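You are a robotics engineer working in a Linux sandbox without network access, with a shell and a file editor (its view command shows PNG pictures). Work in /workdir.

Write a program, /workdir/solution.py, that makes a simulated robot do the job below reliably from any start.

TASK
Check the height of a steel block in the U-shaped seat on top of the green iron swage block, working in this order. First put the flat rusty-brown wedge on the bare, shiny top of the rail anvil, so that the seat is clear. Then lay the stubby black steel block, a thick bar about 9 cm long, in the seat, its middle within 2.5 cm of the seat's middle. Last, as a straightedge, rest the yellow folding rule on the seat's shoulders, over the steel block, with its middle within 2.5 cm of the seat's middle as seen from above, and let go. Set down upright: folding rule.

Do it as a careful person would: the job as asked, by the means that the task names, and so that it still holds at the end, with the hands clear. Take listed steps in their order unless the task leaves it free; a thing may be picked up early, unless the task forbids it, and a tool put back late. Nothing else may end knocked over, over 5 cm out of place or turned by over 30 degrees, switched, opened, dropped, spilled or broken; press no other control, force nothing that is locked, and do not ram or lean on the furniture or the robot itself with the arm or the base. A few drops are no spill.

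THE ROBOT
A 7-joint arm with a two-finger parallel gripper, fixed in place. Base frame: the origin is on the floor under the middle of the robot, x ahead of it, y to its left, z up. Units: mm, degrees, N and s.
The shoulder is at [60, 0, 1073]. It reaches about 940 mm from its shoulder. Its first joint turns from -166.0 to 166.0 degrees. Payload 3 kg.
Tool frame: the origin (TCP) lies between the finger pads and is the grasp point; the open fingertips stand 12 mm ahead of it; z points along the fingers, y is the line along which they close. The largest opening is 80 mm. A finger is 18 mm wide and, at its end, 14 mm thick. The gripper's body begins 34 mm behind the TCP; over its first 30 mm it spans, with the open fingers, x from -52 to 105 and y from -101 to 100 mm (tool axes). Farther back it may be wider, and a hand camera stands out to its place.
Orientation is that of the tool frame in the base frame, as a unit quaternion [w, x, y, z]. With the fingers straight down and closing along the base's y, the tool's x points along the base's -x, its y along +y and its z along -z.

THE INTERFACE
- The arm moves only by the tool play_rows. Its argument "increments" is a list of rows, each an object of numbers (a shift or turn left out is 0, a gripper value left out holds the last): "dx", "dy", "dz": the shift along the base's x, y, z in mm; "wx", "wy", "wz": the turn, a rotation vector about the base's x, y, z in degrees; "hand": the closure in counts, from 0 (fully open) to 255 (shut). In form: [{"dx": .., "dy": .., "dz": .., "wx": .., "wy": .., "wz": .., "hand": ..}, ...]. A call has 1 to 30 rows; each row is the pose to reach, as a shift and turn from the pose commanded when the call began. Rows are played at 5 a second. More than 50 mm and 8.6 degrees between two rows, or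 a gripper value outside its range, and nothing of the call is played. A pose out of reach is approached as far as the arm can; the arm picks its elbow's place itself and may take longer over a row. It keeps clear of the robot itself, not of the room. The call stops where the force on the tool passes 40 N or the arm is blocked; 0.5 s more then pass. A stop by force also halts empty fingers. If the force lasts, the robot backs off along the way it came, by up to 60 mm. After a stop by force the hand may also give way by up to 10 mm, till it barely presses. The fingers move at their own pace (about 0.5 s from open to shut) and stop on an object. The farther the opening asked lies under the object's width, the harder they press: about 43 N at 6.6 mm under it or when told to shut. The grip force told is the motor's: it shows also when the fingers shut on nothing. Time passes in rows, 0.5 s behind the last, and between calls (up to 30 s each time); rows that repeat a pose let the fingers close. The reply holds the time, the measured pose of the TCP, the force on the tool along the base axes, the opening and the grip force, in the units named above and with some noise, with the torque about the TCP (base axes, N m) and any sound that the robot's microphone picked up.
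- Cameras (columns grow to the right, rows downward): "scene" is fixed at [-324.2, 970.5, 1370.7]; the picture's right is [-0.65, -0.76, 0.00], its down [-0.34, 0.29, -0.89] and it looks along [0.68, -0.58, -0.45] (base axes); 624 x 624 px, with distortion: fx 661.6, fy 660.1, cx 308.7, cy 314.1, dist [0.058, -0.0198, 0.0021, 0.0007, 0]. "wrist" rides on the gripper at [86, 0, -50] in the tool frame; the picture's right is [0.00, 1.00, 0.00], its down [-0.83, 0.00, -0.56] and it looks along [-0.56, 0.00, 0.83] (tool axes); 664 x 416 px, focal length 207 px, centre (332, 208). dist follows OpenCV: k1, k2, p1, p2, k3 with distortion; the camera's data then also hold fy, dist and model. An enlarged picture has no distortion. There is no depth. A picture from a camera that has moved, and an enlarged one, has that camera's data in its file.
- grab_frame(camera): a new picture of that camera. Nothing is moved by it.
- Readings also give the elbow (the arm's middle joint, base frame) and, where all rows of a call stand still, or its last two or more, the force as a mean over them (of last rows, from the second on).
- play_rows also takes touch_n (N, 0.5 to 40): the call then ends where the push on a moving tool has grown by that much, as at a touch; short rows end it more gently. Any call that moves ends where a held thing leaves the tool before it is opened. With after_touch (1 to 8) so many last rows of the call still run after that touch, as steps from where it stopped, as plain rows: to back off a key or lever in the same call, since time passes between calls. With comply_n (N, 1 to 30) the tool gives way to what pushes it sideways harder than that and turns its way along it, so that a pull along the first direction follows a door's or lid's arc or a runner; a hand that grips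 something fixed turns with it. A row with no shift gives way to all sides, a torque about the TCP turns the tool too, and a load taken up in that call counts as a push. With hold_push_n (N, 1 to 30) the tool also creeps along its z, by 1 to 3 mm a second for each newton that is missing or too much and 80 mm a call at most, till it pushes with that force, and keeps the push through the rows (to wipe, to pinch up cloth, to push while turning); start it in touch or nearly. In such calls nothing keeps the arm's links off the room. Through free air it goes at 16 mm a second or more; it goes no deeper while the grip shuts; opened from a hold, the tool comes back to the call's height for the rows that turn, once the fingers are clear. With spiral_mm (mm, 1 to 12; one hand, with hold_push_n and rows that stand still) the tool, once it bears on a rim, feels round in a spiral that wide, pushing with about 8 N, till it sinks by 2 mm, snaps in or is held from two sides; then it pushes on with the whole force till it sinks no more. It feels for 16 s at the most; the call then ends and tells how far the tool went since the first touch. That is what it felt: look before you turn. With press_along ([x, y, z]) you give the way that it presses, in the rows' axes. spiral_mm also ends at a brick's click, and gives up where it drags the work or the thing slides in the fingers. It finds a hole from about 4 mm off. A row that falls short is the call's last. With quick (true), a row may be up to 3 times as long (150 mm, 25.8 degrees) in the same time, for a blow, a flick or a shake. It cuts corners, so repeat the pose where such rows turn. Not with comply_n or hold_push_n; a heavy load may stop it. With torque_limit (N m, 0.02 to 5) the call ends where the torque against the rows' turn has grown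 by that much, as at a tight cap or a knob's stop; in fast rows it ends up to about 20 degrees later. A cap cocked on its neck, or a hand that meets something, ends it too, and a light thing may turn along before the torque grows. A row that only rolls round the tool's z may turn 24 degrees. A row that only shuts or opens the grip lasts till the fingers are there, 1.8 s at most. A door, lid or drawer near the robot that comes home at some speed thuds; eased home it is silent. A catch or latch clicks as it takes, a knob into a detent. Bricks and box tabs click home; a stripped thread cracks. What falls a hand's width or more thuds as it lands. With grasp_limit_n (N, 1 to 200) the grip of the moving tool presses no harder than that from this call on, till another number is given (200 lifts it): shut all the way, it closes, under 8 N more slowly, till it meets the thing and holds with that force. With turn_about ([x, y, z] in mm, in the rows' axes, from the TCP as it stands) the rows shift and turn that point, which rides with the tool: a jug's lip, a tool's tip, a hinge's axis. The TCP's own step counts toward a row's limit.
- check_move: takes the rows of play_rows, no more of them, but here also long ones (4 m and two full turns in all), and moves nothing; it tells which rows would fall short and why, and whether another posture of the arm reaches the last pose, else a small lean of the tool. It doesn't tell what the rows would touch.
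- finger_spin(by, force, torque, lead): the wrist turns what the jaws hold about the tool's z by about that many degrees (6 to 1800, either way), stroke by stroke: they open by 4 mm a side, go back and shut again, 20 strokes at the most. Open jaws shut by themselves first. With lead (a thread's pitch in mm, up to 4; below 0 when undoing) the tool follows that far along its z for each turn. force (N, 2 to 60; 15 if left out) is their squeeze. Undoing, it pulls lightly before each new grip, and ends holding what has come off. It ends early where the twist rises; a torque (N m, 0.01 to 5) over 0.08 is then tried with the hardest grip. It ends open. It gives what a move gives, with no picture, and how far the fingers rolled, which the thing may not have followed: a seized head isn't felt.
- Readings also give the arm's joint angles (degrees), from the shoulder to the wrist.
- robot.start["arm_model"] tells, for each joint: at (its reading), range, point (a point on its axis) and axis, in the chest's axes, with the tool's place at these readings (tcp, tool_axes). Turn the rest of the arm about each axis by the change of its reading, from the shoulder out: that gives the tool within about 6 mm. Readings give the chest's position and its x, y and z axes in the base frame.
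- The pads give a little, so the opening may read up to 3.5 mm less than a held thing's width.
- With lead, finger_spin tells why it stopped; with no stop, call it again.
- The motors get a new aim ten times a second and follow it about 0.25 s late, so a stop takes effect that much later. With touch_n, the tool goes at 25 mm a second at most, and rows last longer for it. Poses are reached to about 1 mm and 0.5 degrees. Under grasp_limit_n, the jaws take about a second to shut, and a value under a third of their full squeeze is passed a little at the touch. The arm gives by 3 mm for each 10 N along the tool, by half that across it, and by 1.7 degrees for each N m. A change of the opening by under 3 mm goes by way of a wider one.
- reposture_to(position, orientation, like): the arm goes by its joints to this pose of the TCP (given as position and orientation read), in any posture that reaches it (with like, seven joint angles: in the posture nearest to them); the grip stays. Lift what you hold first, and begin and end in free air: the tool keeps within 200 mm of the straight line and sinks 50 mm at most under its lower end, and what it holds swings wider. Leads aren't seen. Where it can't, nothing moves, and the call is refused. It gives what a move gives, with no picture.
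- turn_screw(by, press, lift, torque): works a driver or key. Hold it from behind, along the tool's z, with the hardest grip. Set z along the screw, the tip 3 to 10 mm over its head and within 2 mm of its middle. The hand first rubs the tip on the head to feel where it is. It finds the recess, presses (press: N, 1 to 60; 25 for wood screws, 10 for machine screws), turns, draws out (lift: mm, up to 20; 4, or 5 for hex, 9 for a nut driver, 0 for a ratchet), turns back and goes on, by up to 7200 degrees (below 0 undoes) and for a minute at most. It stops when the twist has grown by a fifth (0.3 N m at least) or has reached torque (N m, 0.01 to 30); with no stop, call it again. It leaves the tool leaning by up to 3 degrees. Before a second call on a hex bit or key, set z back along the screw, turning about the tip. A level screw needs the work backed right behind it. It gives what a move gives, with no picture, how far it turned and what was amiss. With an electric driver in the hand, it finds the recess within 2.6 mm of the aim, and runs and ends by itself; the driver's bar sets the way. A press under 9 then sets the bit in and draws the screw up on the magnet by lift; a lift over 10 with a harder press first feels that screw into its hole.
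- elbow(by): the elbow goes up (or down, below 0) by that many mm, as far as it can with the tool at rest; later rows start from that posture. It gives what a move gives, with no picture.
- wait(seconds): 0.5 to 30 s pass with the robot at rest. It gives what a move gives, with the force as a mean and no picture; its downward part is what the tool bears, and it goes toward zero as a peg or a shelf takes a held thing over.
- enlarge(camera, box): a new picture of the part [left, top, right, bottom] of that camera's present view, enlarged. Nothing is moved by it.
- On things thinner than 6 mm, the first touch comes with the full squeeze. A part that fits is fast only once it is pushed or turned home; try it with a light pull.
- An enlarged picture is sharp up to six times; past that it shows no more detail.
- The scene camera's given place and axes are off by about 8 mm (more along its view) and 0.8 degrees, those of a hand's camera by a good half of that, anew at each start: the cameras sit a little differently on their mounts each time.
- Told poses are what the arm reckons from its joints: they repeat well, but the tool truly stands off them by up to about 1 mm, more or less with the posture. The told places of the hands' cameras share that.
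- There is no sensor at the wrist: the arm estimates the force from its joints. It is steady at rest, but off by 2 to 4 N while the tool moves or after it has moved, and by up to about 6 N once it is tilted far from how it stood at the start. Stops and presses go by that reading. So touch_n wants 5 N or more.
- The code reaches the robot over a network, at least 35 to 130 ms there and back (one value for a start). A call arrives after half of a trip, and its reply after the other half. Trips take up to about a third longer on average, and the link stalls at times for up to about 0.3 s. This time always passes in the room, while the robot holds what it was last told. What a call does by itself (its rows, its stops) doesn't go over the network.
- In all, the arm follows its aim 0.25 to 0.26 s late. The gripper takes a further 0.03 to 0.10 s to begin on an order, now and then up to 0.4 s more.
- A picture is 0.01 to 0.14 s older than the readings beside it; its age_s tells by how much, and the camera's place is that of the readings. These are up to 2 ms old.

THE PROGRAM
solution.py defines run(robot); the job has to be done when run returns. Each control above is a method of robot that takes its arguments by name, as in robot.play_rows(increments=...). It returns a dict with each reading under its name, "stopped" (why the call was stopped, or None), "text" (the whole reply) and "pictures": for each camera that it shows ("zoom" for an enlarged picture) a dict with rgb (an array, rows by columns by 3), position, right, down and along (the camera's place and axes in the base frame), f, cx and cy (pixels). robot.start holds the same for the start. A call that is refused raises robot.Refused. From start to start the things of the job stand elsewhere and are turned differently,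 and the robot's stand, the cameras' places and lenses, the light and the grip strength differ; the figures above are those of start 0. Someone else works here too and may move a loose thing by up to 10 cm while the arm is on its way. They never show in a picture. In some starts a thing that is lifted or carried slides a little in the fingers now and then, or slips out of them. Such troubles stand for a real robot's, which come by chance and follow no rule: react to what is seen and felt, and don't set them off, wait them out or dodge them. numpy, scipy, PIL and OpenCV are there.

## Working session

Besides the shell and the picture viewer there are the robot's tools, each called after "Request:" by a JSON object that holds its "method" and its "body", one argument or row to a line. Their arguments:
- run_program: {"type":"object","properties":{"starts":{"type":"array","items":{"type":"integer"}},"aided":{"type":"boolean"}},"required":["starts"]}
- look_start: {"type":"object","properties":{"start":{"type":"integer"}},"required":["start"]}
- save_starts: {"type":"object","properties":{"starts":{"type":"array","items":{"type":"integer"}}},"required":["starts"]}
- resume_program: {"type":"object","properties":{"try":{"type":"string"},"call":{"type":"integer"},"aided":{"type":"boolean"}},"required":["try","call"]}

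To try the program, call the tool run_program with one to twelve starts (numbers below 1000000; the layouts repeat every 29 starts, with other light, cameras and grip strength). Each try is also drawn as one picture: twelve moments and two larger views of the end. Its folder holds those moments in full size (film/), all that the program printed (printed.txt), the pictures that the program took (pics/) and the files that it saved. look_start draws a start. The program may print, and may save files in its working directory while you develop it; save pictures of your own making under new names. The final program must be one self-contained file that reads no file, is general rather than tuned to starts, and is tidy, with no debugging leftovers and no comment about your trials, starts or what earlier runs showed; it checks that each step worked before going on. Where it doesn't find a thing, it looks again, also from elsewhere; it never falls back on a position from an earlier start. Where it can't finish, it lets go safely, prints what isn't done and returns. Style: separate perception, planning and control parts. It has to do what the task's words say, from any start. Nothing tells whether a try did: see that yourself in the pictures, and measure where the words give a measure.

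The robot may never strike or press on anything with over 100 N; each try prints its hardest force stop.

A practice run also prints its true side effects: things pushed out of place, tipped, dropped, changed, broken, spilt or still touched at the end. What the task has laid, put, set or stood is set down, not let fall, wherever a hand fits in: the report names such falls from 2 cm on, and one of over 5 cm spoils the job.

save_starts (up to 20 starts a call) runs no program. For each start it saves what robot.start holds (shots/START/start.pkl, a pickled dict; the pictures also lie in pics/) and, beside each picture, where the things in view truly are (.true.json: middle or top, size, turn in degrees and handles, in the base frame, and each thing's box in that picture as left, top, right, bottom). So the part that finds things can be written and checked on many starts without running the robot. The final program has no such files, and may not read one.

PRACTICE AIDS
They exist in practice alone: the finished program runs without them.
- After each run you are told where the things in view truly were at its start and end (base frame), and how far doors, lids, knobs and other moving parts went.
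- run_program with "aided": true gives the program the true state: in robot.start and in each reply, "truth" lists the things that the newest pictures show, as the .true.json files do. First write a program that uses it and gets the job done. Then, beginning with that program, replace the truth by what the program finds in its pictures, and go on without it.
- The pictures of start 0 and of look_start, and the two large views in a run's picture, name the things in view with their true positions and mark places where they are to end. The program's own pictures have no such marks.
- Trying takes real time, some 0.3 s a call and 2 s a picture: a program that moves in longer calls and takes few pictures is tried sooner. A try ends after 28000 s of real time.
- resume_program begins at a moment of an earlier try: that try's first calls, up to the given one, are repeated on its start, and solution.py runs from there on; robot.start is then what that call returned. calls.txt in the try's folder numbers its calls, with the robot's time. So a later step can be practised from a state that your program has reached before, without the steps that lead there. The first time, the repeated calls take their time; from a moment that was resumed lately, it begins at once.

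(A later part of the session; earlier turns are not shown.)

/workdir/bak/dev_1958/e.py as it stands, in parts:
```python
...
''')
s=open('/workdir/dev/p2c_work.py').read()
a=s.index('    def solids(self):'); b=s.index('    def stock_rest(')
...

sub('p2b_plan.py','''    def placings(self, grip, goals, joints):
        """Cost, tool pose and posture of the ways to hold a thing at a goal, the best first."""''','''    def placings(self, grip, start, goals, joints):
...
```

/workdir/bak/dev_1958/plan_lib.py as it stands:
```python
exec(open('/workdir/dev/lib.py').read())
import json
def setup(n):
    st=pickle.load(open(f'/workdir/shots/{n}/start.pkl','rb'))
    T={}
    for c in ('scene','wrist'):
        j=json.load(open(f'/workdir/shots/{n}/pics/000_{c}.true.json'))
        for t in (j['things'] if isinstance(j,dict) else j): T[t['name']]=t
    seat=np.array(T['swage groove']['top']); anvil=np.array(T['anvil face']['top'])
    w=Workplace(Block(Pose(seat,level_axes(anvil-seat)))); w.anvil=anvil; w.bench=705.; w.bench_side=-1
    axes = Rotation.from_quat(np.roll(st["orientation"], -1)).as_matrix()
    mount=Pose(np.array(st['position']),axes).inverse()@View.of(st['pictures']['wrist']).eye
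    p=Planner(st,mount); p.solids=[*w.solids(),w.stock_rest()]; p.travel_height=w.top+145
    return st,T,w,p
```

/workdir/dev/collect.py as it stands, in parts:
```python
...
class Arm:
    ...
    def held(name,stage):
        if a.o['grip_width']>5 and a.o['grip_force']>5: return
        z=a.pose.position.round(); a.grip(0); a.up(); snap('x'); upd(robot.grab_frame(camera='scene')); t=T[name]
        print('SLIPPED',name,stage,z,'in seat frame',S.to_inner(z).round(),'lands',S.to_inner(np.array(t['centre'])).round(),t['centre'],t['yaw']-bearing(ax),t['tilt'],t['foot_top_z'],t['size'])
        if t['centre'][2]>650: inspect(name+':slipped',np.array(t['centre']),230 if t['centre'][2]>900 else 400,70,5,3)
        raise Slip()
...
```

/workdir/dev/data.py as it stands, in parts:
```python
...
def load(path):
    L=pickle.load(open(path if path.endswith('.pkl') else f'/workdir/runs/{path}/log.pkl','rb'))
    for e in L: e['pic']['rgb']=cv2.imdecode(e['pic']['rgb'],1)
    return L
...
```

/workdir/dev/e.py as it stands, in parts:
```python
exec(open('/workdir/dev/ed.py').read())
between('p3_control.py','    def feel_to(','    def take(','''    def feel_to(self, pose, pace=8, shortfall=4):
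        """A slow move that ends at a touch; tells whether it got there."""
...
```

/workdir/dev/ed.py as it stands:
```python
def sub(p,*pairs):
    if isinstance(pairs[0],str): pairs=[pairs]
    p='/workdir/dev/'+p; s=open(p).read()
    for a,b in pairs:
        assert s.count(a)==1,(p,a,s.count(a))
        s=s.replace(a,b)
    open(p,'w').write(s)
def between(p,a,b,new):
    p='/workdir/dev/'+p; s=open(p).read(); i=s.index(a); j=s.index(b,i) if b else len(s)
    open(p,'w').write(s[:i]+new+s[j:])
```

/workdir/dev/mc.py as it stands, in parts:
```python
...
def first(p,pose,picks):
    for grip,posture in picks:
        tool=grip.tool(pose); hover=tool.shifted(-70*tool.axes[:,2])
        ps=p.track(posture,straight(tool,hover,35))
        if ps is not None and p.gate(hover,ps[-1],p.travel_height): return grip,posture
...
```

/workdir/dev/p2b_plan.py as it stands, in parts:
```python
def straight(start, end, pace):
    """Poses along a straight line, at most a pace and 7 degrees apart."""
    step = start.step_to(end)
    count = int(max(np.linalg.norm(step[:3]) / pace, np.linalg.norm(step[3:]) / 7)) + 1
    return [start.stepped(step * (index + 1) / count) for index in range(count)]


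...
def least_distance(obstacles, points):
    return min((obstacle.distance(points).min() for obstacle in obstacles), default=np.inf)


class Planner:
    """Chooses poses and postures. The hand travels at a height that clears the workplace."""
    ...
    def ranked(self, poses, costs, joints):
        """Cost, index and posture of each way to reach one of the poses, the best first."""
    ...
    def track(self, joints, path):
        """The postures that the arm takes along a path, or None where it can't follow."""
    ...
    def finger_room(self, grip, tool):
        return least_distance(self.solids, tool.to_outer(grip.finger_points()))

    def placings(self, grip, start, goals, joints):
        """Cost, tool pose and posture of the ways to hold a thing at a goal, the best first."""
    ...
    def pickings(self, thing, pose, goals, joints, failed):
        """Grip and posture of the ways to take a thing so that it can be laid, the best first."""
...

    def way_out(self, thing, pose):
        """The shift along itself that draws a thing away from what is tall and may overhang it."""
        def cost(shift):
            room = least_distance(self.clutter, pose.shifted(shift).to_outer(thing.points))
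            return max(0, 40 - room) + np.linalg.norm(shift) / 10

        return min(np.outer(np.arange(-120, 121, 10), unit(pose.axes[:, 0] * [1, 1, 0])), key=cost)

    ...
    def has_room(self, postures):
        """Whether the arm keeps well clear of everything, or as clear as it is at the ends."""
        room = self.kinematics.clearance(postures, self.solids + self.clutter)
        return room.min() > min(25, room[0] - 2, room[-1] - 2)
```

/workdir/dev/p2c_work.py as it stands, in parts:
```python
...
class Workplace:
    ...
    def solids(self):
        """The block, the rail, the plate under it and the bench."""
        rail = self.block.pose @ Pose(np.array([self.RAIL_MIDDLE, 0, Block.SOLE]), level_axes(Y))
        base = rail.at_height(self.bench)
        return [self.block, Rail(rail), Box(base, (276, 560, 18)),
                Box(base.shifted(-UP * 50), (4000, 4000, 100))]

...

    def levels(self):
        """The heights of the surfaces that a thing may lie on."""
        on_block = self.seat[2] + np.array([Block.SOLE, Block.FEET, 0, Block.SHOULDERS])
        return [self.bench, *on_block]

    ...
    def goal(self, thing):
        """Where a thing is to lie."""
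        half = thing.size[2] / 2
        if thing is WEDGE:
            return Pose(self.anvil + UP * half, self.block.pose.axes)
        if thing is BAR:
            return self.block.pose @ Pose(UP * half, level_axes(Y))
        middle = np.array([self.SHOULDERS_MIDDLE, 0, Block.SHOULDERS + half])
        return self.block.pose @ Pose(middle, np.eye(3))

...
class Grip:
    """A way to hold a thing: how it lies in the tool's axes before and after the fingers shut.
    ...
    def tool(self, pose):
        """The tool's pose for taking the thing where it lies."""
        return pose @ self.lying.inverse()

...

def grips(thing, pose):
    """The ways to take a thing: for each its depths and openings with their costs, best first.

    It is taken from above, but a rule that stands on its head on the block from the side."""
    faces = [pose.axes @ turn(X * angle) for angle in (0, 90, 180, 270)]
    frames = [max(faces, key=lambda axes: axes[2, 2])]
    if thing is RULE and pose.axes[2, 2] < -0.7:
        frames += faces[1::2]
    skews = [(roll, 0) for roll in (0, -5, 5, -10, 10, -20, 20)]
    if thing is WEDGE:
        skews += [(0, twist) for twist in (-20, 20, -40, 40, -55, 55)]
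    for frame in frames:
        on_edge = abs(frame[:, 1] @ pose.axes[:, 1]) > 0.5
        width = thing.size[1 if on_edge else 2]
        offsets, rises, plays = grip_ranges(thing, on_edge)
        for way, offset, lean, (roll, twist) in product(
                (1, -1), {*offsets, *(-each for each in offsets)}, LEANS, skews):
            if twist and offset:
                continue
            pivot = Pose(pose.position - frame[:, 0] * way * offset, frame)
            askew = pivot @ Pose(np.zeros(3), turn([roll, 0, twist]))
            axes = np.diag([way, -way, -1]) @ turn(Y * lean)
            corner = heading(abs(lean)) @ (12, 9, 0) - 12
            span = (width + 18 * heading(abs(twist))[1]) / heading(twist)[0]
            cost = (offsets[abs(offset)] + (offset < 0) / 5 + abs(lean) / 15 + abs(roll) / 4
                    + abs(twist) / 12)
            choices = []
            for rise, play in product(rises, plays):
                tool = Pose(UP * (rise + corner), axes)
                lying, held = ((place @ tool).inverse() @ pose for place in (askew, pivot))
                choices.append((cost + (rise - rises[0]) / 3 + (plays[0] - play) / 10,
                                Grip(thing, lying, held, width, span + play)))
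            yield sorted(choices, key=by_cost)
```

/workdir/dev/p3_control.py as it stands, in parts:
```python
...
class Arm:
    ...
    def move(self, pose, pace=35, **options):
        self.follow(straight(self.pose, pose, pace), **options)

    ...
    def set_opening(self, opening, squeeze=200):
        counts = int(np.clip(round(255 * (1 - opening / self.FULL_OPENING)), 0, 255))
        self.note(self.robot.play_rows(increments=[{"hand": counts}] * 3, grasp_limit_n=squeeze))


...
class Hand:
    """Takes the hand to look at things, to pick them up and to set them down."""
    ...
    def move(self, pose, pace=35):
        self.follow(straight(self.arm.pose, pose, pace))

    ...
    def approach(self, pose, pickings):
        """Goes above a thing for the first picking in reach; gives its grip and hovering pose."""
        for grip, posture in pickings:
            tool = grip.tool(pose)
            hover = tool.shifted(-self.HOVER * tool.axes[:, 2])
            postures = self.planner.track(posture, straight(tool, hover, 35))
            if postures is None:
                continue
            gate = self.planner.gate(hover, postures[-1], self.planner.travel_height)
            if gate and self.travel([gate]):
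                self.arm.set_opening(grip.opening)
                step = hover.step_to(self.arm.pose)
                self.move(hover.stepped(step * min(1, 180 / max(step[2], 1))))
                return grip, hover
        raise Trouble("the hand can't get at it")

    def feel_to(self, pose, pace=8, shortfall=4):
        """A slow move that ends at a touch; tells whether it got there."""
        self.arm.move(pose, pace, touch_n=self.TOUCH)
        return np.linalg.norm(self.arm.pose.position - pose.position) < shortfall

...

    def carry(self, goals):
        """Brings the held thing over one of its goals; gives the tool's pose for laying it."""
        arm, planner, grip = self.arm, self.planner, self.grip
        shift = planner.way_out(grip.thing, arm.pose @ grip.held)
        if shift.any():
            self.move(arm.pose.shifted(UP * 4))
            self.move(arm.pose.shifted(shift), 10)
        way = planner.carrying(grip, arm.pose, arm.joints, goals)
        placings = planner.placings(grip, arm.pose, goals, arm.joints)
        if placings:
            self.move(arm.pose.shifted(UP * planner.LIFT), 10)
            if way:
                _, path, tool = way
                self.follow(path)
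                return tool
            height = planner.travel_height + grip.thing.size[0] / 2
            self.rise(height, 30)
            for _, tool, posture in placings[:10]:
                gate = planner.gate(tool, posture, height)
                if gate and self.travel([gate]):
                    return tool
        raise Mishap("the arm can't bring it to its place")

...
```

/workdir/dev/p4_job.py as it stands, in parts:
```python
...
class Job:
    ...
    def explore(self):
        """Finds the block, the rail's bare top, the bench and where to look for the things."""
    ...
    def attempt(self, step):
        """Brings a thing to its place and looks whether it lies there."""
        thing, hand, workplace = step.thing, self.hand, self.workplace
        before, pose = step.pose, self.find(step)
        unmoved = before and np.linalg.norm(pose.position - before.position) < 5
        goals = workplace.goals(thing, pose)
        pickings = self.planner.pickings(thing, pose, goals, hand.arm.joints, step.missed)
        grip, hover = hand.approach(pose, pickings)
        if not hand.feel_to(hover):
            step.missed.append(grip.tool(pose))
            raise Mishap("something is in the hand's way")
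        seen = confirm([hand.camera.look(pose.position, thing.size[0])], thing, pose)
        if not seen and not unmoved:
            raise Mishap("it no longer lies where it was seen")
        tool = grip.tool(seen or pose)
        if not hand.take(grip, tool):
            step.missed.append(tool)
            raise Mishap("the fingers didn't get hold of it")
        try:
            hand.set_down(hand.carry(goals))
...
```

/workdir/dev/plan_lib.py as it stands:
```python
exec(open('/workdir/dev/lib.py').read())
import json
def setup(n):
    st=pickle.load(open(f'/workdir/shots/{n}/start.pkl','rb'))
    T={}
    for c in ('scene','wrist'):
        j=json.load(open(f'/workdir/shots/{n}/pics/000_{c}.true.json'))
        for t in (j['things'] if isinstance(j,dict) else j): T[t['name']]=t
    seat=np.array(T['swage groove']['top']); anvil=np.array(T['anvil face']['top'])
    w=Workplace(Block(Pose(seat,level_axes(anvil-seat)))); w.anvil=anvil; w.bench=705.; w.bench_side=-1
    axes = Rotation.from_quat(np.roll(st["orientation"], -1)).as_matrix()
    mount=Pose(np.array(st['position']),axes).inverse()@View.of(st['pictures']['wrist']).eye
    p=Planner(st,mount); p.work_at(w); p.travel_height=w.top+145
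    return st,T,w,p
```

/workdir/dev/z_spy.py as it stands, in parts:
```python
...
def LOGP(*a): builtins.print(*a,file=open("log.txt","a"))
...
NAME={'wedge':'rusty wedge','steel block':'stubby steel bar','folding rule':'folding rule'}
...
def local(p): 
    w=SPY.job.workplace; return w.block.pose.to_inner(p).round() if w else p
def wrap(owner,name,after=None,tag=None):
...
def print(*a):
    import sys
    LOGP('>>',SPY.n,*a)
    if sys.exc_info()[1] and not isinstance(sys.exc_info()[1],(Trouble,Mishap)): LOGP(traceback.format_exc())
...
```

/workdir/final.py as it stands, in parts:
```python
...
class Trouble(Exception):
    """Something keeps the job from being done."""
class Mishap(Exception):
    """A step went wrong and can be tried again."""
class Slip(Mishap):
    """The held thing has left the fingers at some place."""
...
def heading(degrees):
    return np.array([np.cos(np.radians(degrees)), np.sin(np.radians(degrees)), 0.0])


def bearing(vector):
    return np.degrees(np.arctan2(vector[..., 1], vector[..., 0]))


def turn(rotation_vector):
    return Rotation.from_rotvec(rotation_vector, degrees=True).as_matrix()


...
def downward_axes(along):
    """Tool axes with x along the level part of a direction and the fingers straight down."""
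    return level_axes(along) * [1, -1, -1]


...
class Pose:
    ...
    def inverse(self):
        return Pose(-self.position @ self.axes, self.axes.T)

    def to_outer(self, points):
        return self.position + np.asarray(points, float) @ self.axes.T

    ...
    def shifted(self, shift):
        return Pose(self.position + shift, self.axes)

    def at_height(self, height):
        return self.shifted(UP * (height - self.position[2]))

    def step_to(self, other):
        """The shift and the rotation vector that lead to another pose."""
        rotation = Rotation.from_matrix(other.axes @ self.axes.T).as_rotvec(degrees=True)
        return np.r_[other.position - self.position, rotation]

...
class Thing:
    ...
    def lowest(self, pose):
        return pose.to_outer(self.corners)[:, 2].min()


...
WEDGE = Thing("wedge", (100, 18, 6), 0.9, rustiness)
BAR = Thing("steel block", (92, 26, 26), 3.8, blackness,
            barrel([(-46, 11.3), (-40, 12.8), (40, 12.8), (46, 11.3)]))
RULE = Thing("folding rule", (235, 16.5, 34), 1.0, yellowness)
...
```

```bash
cd /workdir; cat > dev/t9.py <<'E'
import sys; A=sys.argv[1:]; sys.argv=sys.argv[:1]
exec(open('/workdir/dev/mc.py').read())
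SET={n:setup(n) for n in range(20)}
from collections import Counter
Planner.carrying=lambda *a:None
for k in A:
    th={'bar':BAR,'rule':RULE}.get(k,WEDGE)
    for ds,kind,s,p,n,ax in pickle.load(open(f'/workdir/dev/res_{k}.pkl','rb')):
        if s!='NONE': continue
        st,T,w,pl=SET[n]; pose=w.block.pose@Pose(p,ax); q=np.array(st['joint angles'])
        G=[]
        for ch in grips(th,pose):
            for c,g in ch:
                if pl.finger_room(g,g.tool(pose))>0.5: G.append(g); break
        R=pl.ranked([g.tool(pose) for g in G],[0]*len(G),q)
        if not R: continue
        idx={i:post for c,i,post in R[::-1]}
        goals=w.goals(th,pose)
        print(kind,n,p.round(),ax[2].round(2),len(idx),'picks',len(pl.pickings(th,pose,goals,q,[])),'gate',bool(first(pl,pose,[(G[i],post) for c,i,post in R])))
        for i in list(idx)[:3]:
            g=G[i]; print('    held',g.held.position.round(1),'lean',round(np.degrees(np.arcsin(g.held.axes[2,0]))),'skew',g.held.step_to(g.lying)[3:].round(),'froom',round(max(pl.finger_room(g,go@g.held.inverse()) for c,go in goals)),'placings',len(pl.placings(g,g.tool(pose),goals,idx[i])))
E
OMP_NUM_THREADS=1 python3 dev/t9.py A-25
```

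```text
bench 10 [   6. -222. -271.] [0. 1. 0.] 736 picks 0 gate True
    held [-9.4 -0.   9.4] lean -45 skew [-14.  -0. -14.] froom -6 placings 0
    held [21.7 -0.  32.1] lean -45 skew [0. 0. 0.] froom -9 placings 0
    held [-11.6  -0.    7.3] lean -45 skew [-14.  -0. -14.] froom -6 placings 0
plate 0 [ 133. -101. -262.] [-0.  1.  0.] 21 picks 0 gate True
    held [-4.4  0.  12.1] lean -20 skew [19.  0.  7.] froom -6 placings 0
    held [-35.4  -0.   18.3] lean -10 skew [-20.   0.   3.] froom -8 placings 0
    held [-7.2  0.  11.1] lean -20 skew [19.  0.  7.] froom -6 placings 0
plate 1 [ 106.  -99. -268.] [-0.  0.  1.] 4 picks 0 gate True
    held [-10.6   0.    6.1] lean -60 skew [-48.   0.  28.] froom 15 placings 0
    held [-9.4  0.   9.4] lean -45 skew [-28.   0.  28.] froom 15 placings 0
    held [-9.4  0.   9.4] lean -45 skew [-39.  -0.  39.] froom 15 placings 0
plate 14 [ 199. -130. -268.] [-0.  0.  1.] 2 picks 0 gate True
    held [-10.6  -0.    6.1] lean 60 skew [-48.   0.  28.] froom 15 placings 0
    held [-9.4  0.   9.4] lean 45 skew [-39.   0.  39.] froom 15 placings 0
bench 5 [  59. -166. -265.] [-0.1  1.   0. ] 283 picks 0 gate True
    held [-7.3  0.   3.1] lean -45 skew [14. -0. 14.] froom -8 placings 0
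    held [-4.1  0.   4.1] lean -45 skew [ 14.   0. -14.] froom -12 placings 0
    held [-9.4  0.   1. ] lean -45 skew [14. -0. 14.] froom -8 placings 0
plate 18 [ -22.  -97. -268.] [-0. -0.  1.] 2 picks 0 gate False
    held [-9.4  0.   9.4] lean 45 skew [ 28.  -0. -28.] froom 15 placings 0
    held [-9.4  0.   9.4] lean 45 skew [ 39.  -0. -39.] froom 15 placings 0
bench 14 [ 156. -165. -277.] [-0.  0.  1.] 1 picks 0 gate True
    held [-9.4  0.   9.4] lean 45 skew [ 14.  -0. -14.] froom 15 placings 0
bench 5 [  20. -137. -262.] [-0.  1.  0.] 169 picks 0 gate True
    held [-2.5  0.   8.3] lean -60 skew [0. 0. 0.] froom -8 placings 0
    held [-5.5  0.   3.1] lean -60 skew [-3. -0. -4.] froom -8 placings 0
    held [ 8.5  0.  27.4] lean -60 skew [0. 0. 0.] froom -8 placings 0
plate 1 [ 216. -112. -262.] [0. 1. 0.] 90 picks 0 gate True
    held [-13.6   0.    1. ] lean -60 skew [-10.  -0. -17.] froom -6 placings 0
    held [-12.1  -0.    3.5] lean -60 skew [-10.  -0. -17.] froom -6 placings 0
    held [-3.7  0.   6.4] lean -30 skew [-10.   0.  17.] froom -12 placings 0
bench 16 [  89. -182. -266.] [-0.1  1.   0. ] 590 picks 0 gate True
    held [-7.3  0.   7.3] lean -45 skew [-14.   0. -14.] froom -8 placings 0
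    held [-9.4  0.   5.2] lean -45 skew [-14.   0. -14.] froom -8 placings 0
    held [-3.1  0.  11.6] lean -45 skew [-14.   0. -14.] froom -8 placings 0
bench 9 [ 135. -179. -266.] [-0.1  1.   0.1] 608 picks 0 gate True
    held [26.2  0.  30.6] lean -30 skew [-17.  -0. -10.] froom -5 placings 0
    held [17.6  0.  25.6] lean -30 skew [-17.  -0. -10.] froom -8 placings 0
    held [-2.9 -0.   5.1] lean 30 skew [ 27.   0. -48.] froom -24 placings 0
flange 13 [ 227.  -67. -259.] [0.1 0.4 0.9] 2 picks 2 gate False
    held [-4.4  0.  12.1] lean 20 skew [-14.   0.  38.] froom 15 placings 33
    held [-6.7  0.  11.6] lean 30 skew [-20.   0.  35.] froom 15 placings 16
```

```bash
cd /workdir; cat dev/lib.py | head -20; cat > dev/t10.py <<'E'
import sys; A=sys.argv[1:]; sys.argv=sys.argv[:1]
exec(open('/workdir/dev/mc.py').read())
SET={n:setup(n) for n in range(20)}
from collections import Counter
import inspect
src=open('/workdir/dev/p2c_work.py').read(); src=src[src.index('def grips('):]
src=src.replace('''    if thing is WEDGE:
        skews +=''','''    if thing is not BAR:
        skews +=''').replace('''            if twist and offset:
                continue
''','''            if twist and thing is RULE and abs(offset)<90: continue
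''').replace('''            yield sorted(choices, key=by_cost)''','''            g=choices[0][1]
            if twist and (g.opening>80+plays[0]-plays[1] or least_distance(PL.solids[:2],(g.tool(pose)@g.held).to_outer(thing.points))<-TOL): continue
            yield [c for c in sorted(choices, key=by_cost) if c[1].opening<=80]''')
exec(src)
_c=Planner.carrying
for k in A:
    th={'bar':BAR,'rule':RULE}.get(k,WEDGE); C=Counter(); TOL=12
    for ds,kind,s,p,n,ax in pickle.load(open(f'/workdir/dev/res_{k}.pkl','rb')):
        if s!='NONE': continue
        st,T,w,PL=SET[n]; pose=w.block.pose@Pose(p,ax); q=np.array(st['joint angles'])
        Planner.carrying=lambda *a:None
        g=first(PL,pose,PL.pickings(th,pose,w.goals(th,pose),q,[]))
        print(k,kind,n,p.round(),'yaw',round(bearing(ax[:,0])%180),ax[2].round(1),'r',round(np.linalg.norm(pose.position-PL.kinematics.shoulder)),g and (g[0].held.position.round(),g[0].held.step_to(g[0].lying)[3:].round()),flush=True)
        C[bool(g)]+=ds
    print('SUM',k,C)
E
export OMP_NUM_THREADS=1; for k in A0 rule; do timeout 560 python3 dev/t10.py $k > /tmp/r_$k.txt 2>&1 & done; wait; grep -h SUM /tmp/r_A0.txt /tmp/r_rule.txt; head -30 /tmp/r_rule.txt
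```

```text
import sys,glob,time,pickle,os
sys.path.insert(0,'/workdir/dev')
from data import *
exec(''.join(open(f).read() for f in sorted(glob.glob('/workdir/dev/p[012]*.py'))))
np.set_printoptions(suppress=True,precision=1,linewidth=170)
RUNS=['005_start4','005_start14']+['008_start%d'%s for s in (31,32,35,38,40,41,44,46,47,48)]
def seat_truth(L):
    T=L[-1]['truth']; return Pose(np.array(T['swage groove']['top']),level_axes(heading(T['swage groove']['yaw'])))
def views(L,tag,err=None):
    V=[View.of(e['pic']) for e in L if e['tag']==tag]
    return [v.corrected(err) for v in V] if err is not None else V
def truth(L,tag): return [e for e in L if e['tag']==tag][-1]['truth']
def mount(r):
    p,a=pickle.load(open('/workdir/dev/mounts.pkl','rb'))[r]; return Pose(p*[1,1,0],a)
def draw_points(P,S,size,cell,lo,hi):
    q=S.to_inner(P); n=int(size/cell); im=np.zeros((n,n,3),np.uint8)
    c=cv2.applyColorMap(np.clip((P[:,2]-lo)/(hi-lo)*255,0,255).astype(np.uint8)[:,None],cv2.COLORMAP_TURBO)[:,0,::-1]
    u=(q[:,0]/cell+n/2).astype(int); v=(-q[:,1]/cell+n/2).astype(int); ok=(u>=0)&(u<n-1)&(v>=0)&(v<n-1)
    for a in (0,1):
        for b in (0,1): im[v[ok]+a,u[ok]+b]=c[ok]
SUM A0 Counter({False: np.float64(19.67235688632105), True: np.float64(10.263052739028852)})
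SUM rule Counter({False: np.float64(68.75445444755748), True: np.float64(32.337455519619944)})
rule plate 14 [  -2.  -88. -255.] yaw 10 [ 0.   0.9 -0.4] r 692 None
rule plate 7 [  -4.  -98. -254.] yaw 175 [ 0. -0. -1.] r 703 (array([-71.,   0., -63.]), array([-28.,  -0.,  28.]))
rule plate 6 [   0.  -91. -255.] yaw 11 [ 0.  -0.9  0.4] r 678 (array([-90.,  -0.,  -5.]), array([  3.,  -0., -20.]))
rule plate 7 [  46. -116. -262.] yaw 3 [-0.  1.  0.] r 751 (array([-82.,   0., -38.]), array([-20.,  -0.,  35.]))
rule plate 5 [  26.  -95. -262.] yaw 1 [ 0. -1.  0.] r 726 None
rule plate 7 [  49. -110. -262.] yaw 179 [ 0. -1.  0.] r 750 (array([-83.,   0., -36.]), array([ 20.,  -0., -35.]))
rule plate 17 [   9. -100. -262.] yaw 174 [ 0.  1. -0.] r 674 None
rule bench 9 [  21. -161. -271.] yaw 180 [-0.  1.  0.] r 678 None
rule plate 18 [  29. -120. -262.] yaw 178 [-0.  1.  0.] r 738 (array([-87.,   0., -24.]), array([-14.,   0.,  38.]))
rule plate 6 [  51. -101. -262.] yaw 6 [ 0.  1. -0.] r 725 None
rule plate 2 [  13.  -87. -256.] yaw 173 [-0.  -0.9  0.4] r 661 None
rule plate 7 [  -5.  -99. -262.] yaw 179 [ 0. -1. -0.] r 707 None
rule plate 5 [  -2. -102. -262.] yaw 179 [-0. -1. -0.] r 711 None
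rule flange 7 [   1.  -74. -256.] yaw 0 [-0.  -0.9  0.4] r 695 None
rule plate 8 [ -36.  -92. -257.] yaw 173 [-0.   0.9 -0.3] r 638 (array([-84.,   0., -35.]), array([-20.,   0.,  35.]))
rule flange 4 [  23.  -75. -256.] yaw 180 [-0.  -0.9  0.4] r 667 None
rule plate 19 [  47. -120. -262.] yaw 0 [ 0. -1.  0.] r 750 (array([-87.,   0., -24.]), array([-14.,  -0.,  38.]))
rule plate 0 [  12.  -91. -254.] yaw 6 [-0.  0.  1.] r 687 (array([-71.,   0., -63.]), array([ 39.,  -0., -39.]))
rule plate 14 [ -12.  -91. -262.] yaw 180 [ 0. -1. -0.] r 690 None
rule plate 8 [  19. -110. -262.] yaw 179 [-0.  1. -0.] r 682 (array([-83.,   0., -36.]), array([-20.,   0.,  35.]))
rule plate 19 [   3.  -93. -254.] yaw 0 [-0.  0.  1.] r 701 (array([-75.,   0., -60.]), array([-39.,   0.,  39.]))
rule plate 19 [  -8. -100. -262.] yaw 176 [ 0.  1. -0.] r 703 None
rule plate 4 [  42. -100. -262.] yaw 1 [ 0. -1. -0.] r 696 None
rule plate 3 [  23. -102. -262.] yaw 178 [ 0. -1. -0.] r 681 None
rule plate 2 [  69. -107. -262.] yaw 1 [0. 1. 0.] r 710 None
rule plate 12 [  24.  -87. -257.] yaw 175 [-0.  -0.9  0.4] r 611 None
rule plate 16 [  -5.  -84. -255.] yaw 7 [ 0.  -0.9  0.4] r 592 None
rule plate 7 [   7.  -82. -254.] yaw 1 [0. 0. 1.] r 702 None
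rule plate 11 [  35.  -91. -262.] yaw 2 [-0. -1. -0.] r 626 None
rule plate 10 [ -36. -110. -262.] yaw 4 [-0.  1.  0.] r 610 None
```

```bash
cd /workdir; cp -r dev bak/dev_v2; python3 - <<'E'
exec(open('dev/ed.py').read())
sub('p2b_plan.py','''    def way_out(self, thing, pose):''','''    def drawings(self, thing, pose, shift, joints):
        """Grip and posture of the ways to draw a thing along by a shift, the best first."""
        costs, ways = zip(*fingertip_holds(thing, pose))
        for _, index, posture in self.ranked([way.tool(pose) for way in ways], costs, joints)[:60]:
            tool = ways[index].tool(pose)
            postures = self.track(posture, straight(tool, tool.shifted(shift), 20))
            if postures is not None and self.has_room(postures):
                yield ways[index], posture

    def way_out(self, thing, pose):''')
sub('p2c_work.py','''    def levels(self):''','''    def way_to_open_bench(self, pose):
        """The shift that draws a thing from the foot of the rail onto the bench, or None."""
        outward = self.block.pose.axes[:, 1] * self.bench_side
        aside = (pose.position - self.seat) @ outward
        at_foot = 0 < aside < 180 and pose.position[2] < self.bench + 70
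        return outward * (205 - aside) if at_foot else None

    def levels(self):''')
s=open('dev/p2c_work.py').read().rstrip('\n')+'''


def fingertip_holds(thing, pose):
    """Cost and grip of the ways to set the shut fingertips on top of a thing."""
    tilts = [np.zeros(3), *(heading(way) * lean for way in range(0, 360, 45) for lean in (18, 34))]
    middle = pose.at_height(2 * pose.position[2] - thing.lowest(pose)).position
    for share, yaw, tilt in product((0, -0.25, 0.25), range(0, 360, 30), tilts):
        axes = turn(tilt) @ downward_axes(heading(yaw))
        tips = middle + share * thing.size[0] * pose.axes[:, 0]
        lying = Pose(tips - 12 * axes[:, 2], axes).inverse() @ pose
        yield 6 * abs(share) + np.linalg.norm(tilt) / 10, Grip(thing, lying, lying, 0, 0)


'''
open('dev/p2c_work.py','w').write(s)
sub('p3_control.py','''                return grip, hover
        raise Trouble("the hand can't get at it")
''','''                return grip, hover
        return None, None
''')
sub('p3_control.py','''    def carry(self, goals):''','''    def draw_clear(self, thing, pose):
        """Draws a thing off the foot of the rail under the fingertips, to where it can be taken."""
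        shift = self.planner.workplace.way_to_open_bench(pose)
        ways = [] if shift is None else self.planner.drawings(thing, pose, shift, self.arm.joints)
        grip, hover = self.approach(pose, ways)
        if not grip:
            raise Trouble(f"the hand can't get at the {thing.name}")
        tool, ahead = grip.tool(pose), hover.axes[:, 2]
        if self.feel_to(hover) and self.feel_to(tool.shifted(8 * ahead), 4, shortfall=20):
            self.arm.move(self.arm.pose.shifted(shift), 7, hold_push_n=8, press_along=[0, 0, -1])
        self.arm.move(self.arm.pose.shifted(-self.HOVER * ahead), 15)

    def carry(self, goals):''')
sub('p4_job.py','''        grip, hover = hand.approach(pose, pickings)
''','''        grip, hover = hand.approach(pose, pickings)
        if not grip:
            hand.draw_clear(thing, pose)
            raise Mishap("it lay too near the rail to be taken")
''')
E
cat > dev/z_plate.py <<'E'

# ---- dev overlay: let things fall on the plate beside the rail, to practise drawing them clear
wrap(Hand,'draw_clear',lambda r,h,t,p:(t.name,local(p.position),'->',local(np.array(SPY.T[NAME[t.name]]['centre'])),'tool',local(h.arm.pose.position),h.arm.pose.axes[:,2].round(2)),lambda *a:'draw')
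_carry2=Hand.carry
def _c2(h,goals):
    w=h.planner.workplace; a=h.arm; grip=h.grip
    if grip.thing is getattr(h,'due',None) and len(goals)>1:
        h.due=None; tool=_carry2(h,goals); off=tool.position-(tool@grip.held).position
        at=lambda *p: Pose(w.block.pose.to_outer(p)+off,tool.axes)
        if grip.thing is WEDGE:
            p=(RNG.uniform(90,190),RNG.uniform(-80,-50),-60); h.move(at(218,0,-60)); h.move(at(*p))
        else:
            p=(RNG.uniform(-10,30),RNG.uniform(-110,-55),70); h.move(at(0,0,70)); h.move(at(*p))
        a.set_opening(50); h.grip=None
        LOGP('FALL',np.round(p))
        raise Slip(at(*p).position)
    return _carry2(h,goals)
Hand.carry=_c2
def _jr(j):
    global RNG
    RNG=np.random.default_rng(int(SPY.start['pictures']['wrist']['rgb'].sum()))
    j.explore(); j.explore=lambda:None; steps=j.steps; j.ATTEMPTS=7
    j.steps=steps[:1]; j.hand.due=WEDGE
    try: _jrun(j); LOGP('RECOVERED')
    except Trouble as e: LOGP('LOST',e)
    j.steps=steps[1:2]; _jrun(j)
    j.steps=steps[1:]; j.hand.due=RULE
    _jrun(j); LOGP('RECOVERED')
_jrun=Job.run
Job.run=_jr
E
dev/build.sh dev/z_spy.py dev/z_plate.py
```

```text
1652 final.py
```

Request:
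{"method": "run_program", "body": {
  "starts": [261,263,266,271],
  "aided": true
}}

```text
start 261: the program ran to its end; ended at 504 s after 323 calls; force stops 0; side effects: rusty wedge was dropped, not set down; rule was dropped, not set down; picture: runs/027_start261/film.png
truly, at the start (base frame, mm): rusty wedge middle [240.0, 516.0, 1019.0], turned 135.0 degrees; anvil face top [235.0, 735.0, 845.0], turned 92.0 degrees; stubby steel bar middle [477.0, 542.0, 718.0], turned 135.0 degrees; swage groove top [241.0, 515.0, 985.0], turned 92.0 degrees; folding rule middle [721.0, 297.0, 722.0], turned 135.0 degrees; swage block middle [241.0, 494.0, 931.0], turned 92.0 degrees
truly, at the end (base frame, mm): rusty wedge middle [235.0, 732.0, 849.0], turned 92.0 degrees; anvil face top [235.0, 735.0, 845.0], turned 92.0 degrees; stubby steel bar middle [250.0, 516.0, 997.0], turned -178.0 degrees; swage groove top [241.0, 515.0, 985.0], turned 92.0 degrees; folding rule middle [253.0, 503.0, 1032.0], turned 91.0 degrees; swage block middle [241.0, 494.0, 930.0], turned 92.0 degrees; chain link middle [366.0, 495.0, 723.0], turned to -6.8 degrees (shut 0.0, open 80.0); chain link middle [325.0, 415.0, 734.0], turned to 12.3 degrees (shut 0.0, open 80.0); chain link middle [383.0, 518.0, 722.0], turned to 5.8 degrees (shut 0.0, open 80.0); chain link middle [350.0, 471.0, 723.0], turned to -10.9 degrees (shut 0.0, open 80.0); chain link middle [333.0, 444.0, 726.0], turned to -25.7 degrees (shut 0.0, open 80.0); chain link middle [318.0, 383.0, 740.0], turned to 9.2 degrees (shut 0.0, open 80.0); chain link middle [395.0, 544.0, 720.0], turned to 19.8 degrees (shut 0.0, open 80.0)
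truly, parts that move: chain link turns from 0 (shut) to 80 (open) degrees: 2 at the start, 0 to 4.5 on the way, 4.2 at the end; chain link turns from 0 (shut) to 80 (open) degrees: 2 at the start, 2 to 6.1 on the way, 6.1 at the end; chain link turns from 0 (shut) to 80 (open) degrees: -1 at the start, -1 to -1 on the way, -1 at the end; chain link turns from 0 (shut) to 80 (open) degrees: 5.3 at the start, 5.3 to 5.3 on the way, 5.3 at the end; chain link turns from 0 (shut) to 80 (open) degrees: 2 at the start, 2 to 2 on the way, 2 at the end; chain link turns from 0 (shut) to 80 (open) degrees: -5 at the start, -5 to -5 on the way, -5 at the end; chain link turns from 0 (shut) to 80 (open) degrees: -0.8 at the start, -0.8 to -0.8 on the way, -0.8 at the end; chain link turns from 0 (shut) to 80 (open) degrees: 2.5 at the start, 2.5 to 2.5 on the way, 2.5 at the end

start 263: the program ran to its end; ended at 812 s after 486 calls; force stops 0; side effects: rule tipped; rule was dropped, not set down; picture: runs/027_start263/film.png
truly, at the start (base frame, mm): rusty wedge middle [382.0, 374.0, 1019.0], turned 135.0 degrees; anvil face top [376.0, 594.0, 845.0], turned 92.0 degrees; stubby steel bar middle [618.0, 400.0, 718.0], turned 135.0 degrees; swage groove top [382.0, 374.0, 985.0], turned 92.0 degrees; folding rule middle [863.0, 156.0, 722.0], turned 135.0 degrees; swage block middle [383.0, 353.0, 931.0], turned 92.0 degrees
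truly, at the end (base frame, mm): rusty wedge middle [375.0, 590.0, 849.0], turned -88.0 degrees; anvil face top [376.0, 594.0, 845.0], turned 92.0 degrees; stubby steel bar middle [396.0, 374.0, 997.0], turned -178.0 degrees; swage groove top [382.0, 374.0, 985.0], turned 92.0 degrees; folding rule middle [467.0, 410.0, 736.0], turned 91.0 degrees; swage block middle [383.0, 353.0, 931.0], turned 92.0 degrees; chain link middle [481.0, 365.0, 723.0], turned to 1.7 degrees (shut 0.0, open 80.0); chain link middle [485.0, 394.0, 723.0], turned to 1.3 degrees (shut 0.0, open 80.0); chain link middle [494.0, 421.0, 724.0], turned to -28.9 degrees (shut 0.0, open 80.0); chain link middle [511.0, 445.0, 724.0], turned to 1.8 degrees (shut 0.0, open 80.0)
truly, parts that move: chain link turns from 0 (shut) to 80 (open) degrees: 5.3 at the start, 5.3 to 5.3 on the way, 5.3 at the end; chain link turns from 0 (shut) to 80 (open) degrees: -1 at the start, -1 to -1 on the way, -1 at the end; chain link turns from 0 (shut) to 80 (open) degrees: -6.9 at the start, -6.9 to -6.9 on the way, -6.9 at the end; chain link turns from 0 (shut) to 80 (open) degrees: 1.7 at the start, 1.7 to 1.7 on the way, 1.7 at the end; chain link turns from 0 (shut) to 80 (open) degrees: 2.5 at the start, 2.5 to 2.5 on the way, 2.5 at the end; chain link turns from 0 (shut) to 80 (open) degrees: -5 at the start, -5 to -5 on the way, -5 at the end; chain link turns from 0 (shut) to 80 (open) degrees: 2 at the start, 2 to 2 on the way, 2 at the end; chain link turns from 0 (shut) to 80 (open) degrees: -0.8 at the start, -0.8 to -0.8 on the way, -0.8 at the end

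start 266: the program ran to its end; ended at 679 s after 446 calls; force stops 0; side effects: rusty wedge was dropped, not set down; rusty wedge was let fall 20 cm into its place; picture: runs/027_start266/film.png
truly, at the start (base frame, mm): rusty wedge middle [346.0, 480.0, 1019.0], turned 135.0 degrees; anvil face top [341.0, 700.0, 845.0], turned 92.0 degrees; stubby steel bar middle [583.0, 506.0, 718.0], turned 135.0 degrees; swage groove top [347.0, 480.0, 985.0], turned 92.0 degrees; folding rule middle [827.0, 262.0, 722.0], turned 135.0 degrees; swage block middle [347.0, 459.0, 931.0], turned 92.0 degrees
truly, at the end (base frame, mm): rusty wedge middle [425.0, 606.0, 719.0], turned 93.0 degrees; anvil face top [341.0, 700.0, 845.0], turned 92.0 degrees; stubby steel bar middle [355.0, 480.0, 997.0], turned -178.0 degrees; swage groove top [347.0, 480.0, 985.0], turned 92.0 degrees; folding rule middle [347.0, 476.0, 1032.0], turned -88.0 degrees; swage block middle [347.0, 459.0, 930.0], turned 92.0 degrees
truly, parts that move: chain link turns from 0 (shut) to 80 (open) degrees: 2 at the start, -5.3 to 4 on the way, 4 at the end; chain link turns from 0 (shut) to 80 (open) degrees: 2 at the start, 2 to 2 on the way, 2 at the end; chain link turns from 0 (shut) to 80 (open) degrees: -5 at the start, -5 to -5 on the way, -5 at the end; chain link turns from 0 (shut) to 80 (open) degrees: -0.8 at the start, -0.8 to -0.8 on the way, -0.8 at the end; chain link turns from 0 (shut) to 80 (open) degrees: 2.5 at the start, 2.5 to 2.5 on the way, 2.5 at the end; chain link turns from 0 (shut) to 80 (open) degrees: -3.7 at the start, -3.7 to -3.7 on the way, -3.7 at the end; chain link turns from 0 (shut) to 80 (open) degrees: 1.7 at the start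, 1.7 to 1.7 on the way, 1.7 at the end; chain link turns from 0 (shut) to 80 (open) degrees: -1 at the start, -1 to -1 on the way, -1 at the end

start 271: the program ran to its end; ended at 652 s after 405 calls; force stops 2, the hardest at 40 N; side effects: rule tipped; rule was dropped, not set down; picture: runs/027_start271/film.png
truly, at the start (base frame, mm): rusty wedge middle [480.0, -205.0, 1019.0], turned 45.0 degrees; anvil face top [700.0, -200.0, 845.0], turned 2.0 degrees; stubby steel bar middle [506.0, -441.0, 718.0], turned 45.0 degrees; swage groove top [480.0, -205.0, 985.0], turned 2.0 degrees; folding rule middle [261.0, -686.0, 722.0], turned 45.0 degrees; swage block middle [459.0, -206.0, 931.0], turned 2.0 degrees
truly, at the end (base frame, mm): rusty wedge middle [697.0, -198.0, 849.0], turned 2.0 degrees; anvil face top [700.0, -200.0, 845.0], turned 2.0 degrees; stubby steel bar middle [480.0, -219.0, 997.0], turned 92.0 degrees; swage groove top [480.0, -205.0, 985.0], turned 2.0 degrees; folding rule middle [506.0, -313.0, 735.0], turned 5.0 degrees; swage block middle [459.0, -206.0, 931.0], turned 2.0 degrees
truly, parts that move: chain link turns from 0 (shut) to 80 (open) degrees: 2 at the start, -1.4 to 7.7 on the way, 7.6 at the end; chain link turns from 0 (shut) to 80 (open) degrees: 2 at the start, 2 to 2 on the way, 2 at the end; chain link turns from 0 (shut) to 80 (open) degrees: -5 at the start, -5 to -5 on the way, -5 at the end; chain link turns from 0 (shut) to 80 (open) degrees: -0.8 at the start, -0.8 to -0.8 on the way, -0.8 at the end; chain link turns from 0 (shut) to 80 (open) degrees: 2.5 at the start, 2.5 to 2.5 on the way, 2.5 at the end; chain link turns from 0 (shut) to 80 (open) degrees: -3.7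 at the start, -3.7 to -3.7 on the way, -3.7 at the end; chain link turns from 0 (shut) to 80 (open) degrees: 1.7 at the start, 1.7 to 1.7 on the way, 1.7 at the end; chain link turns from 0 (shut) to 80 (open) degrees: -1 at the start, -1 to 0.2 on the way, 0.2 at the end
```

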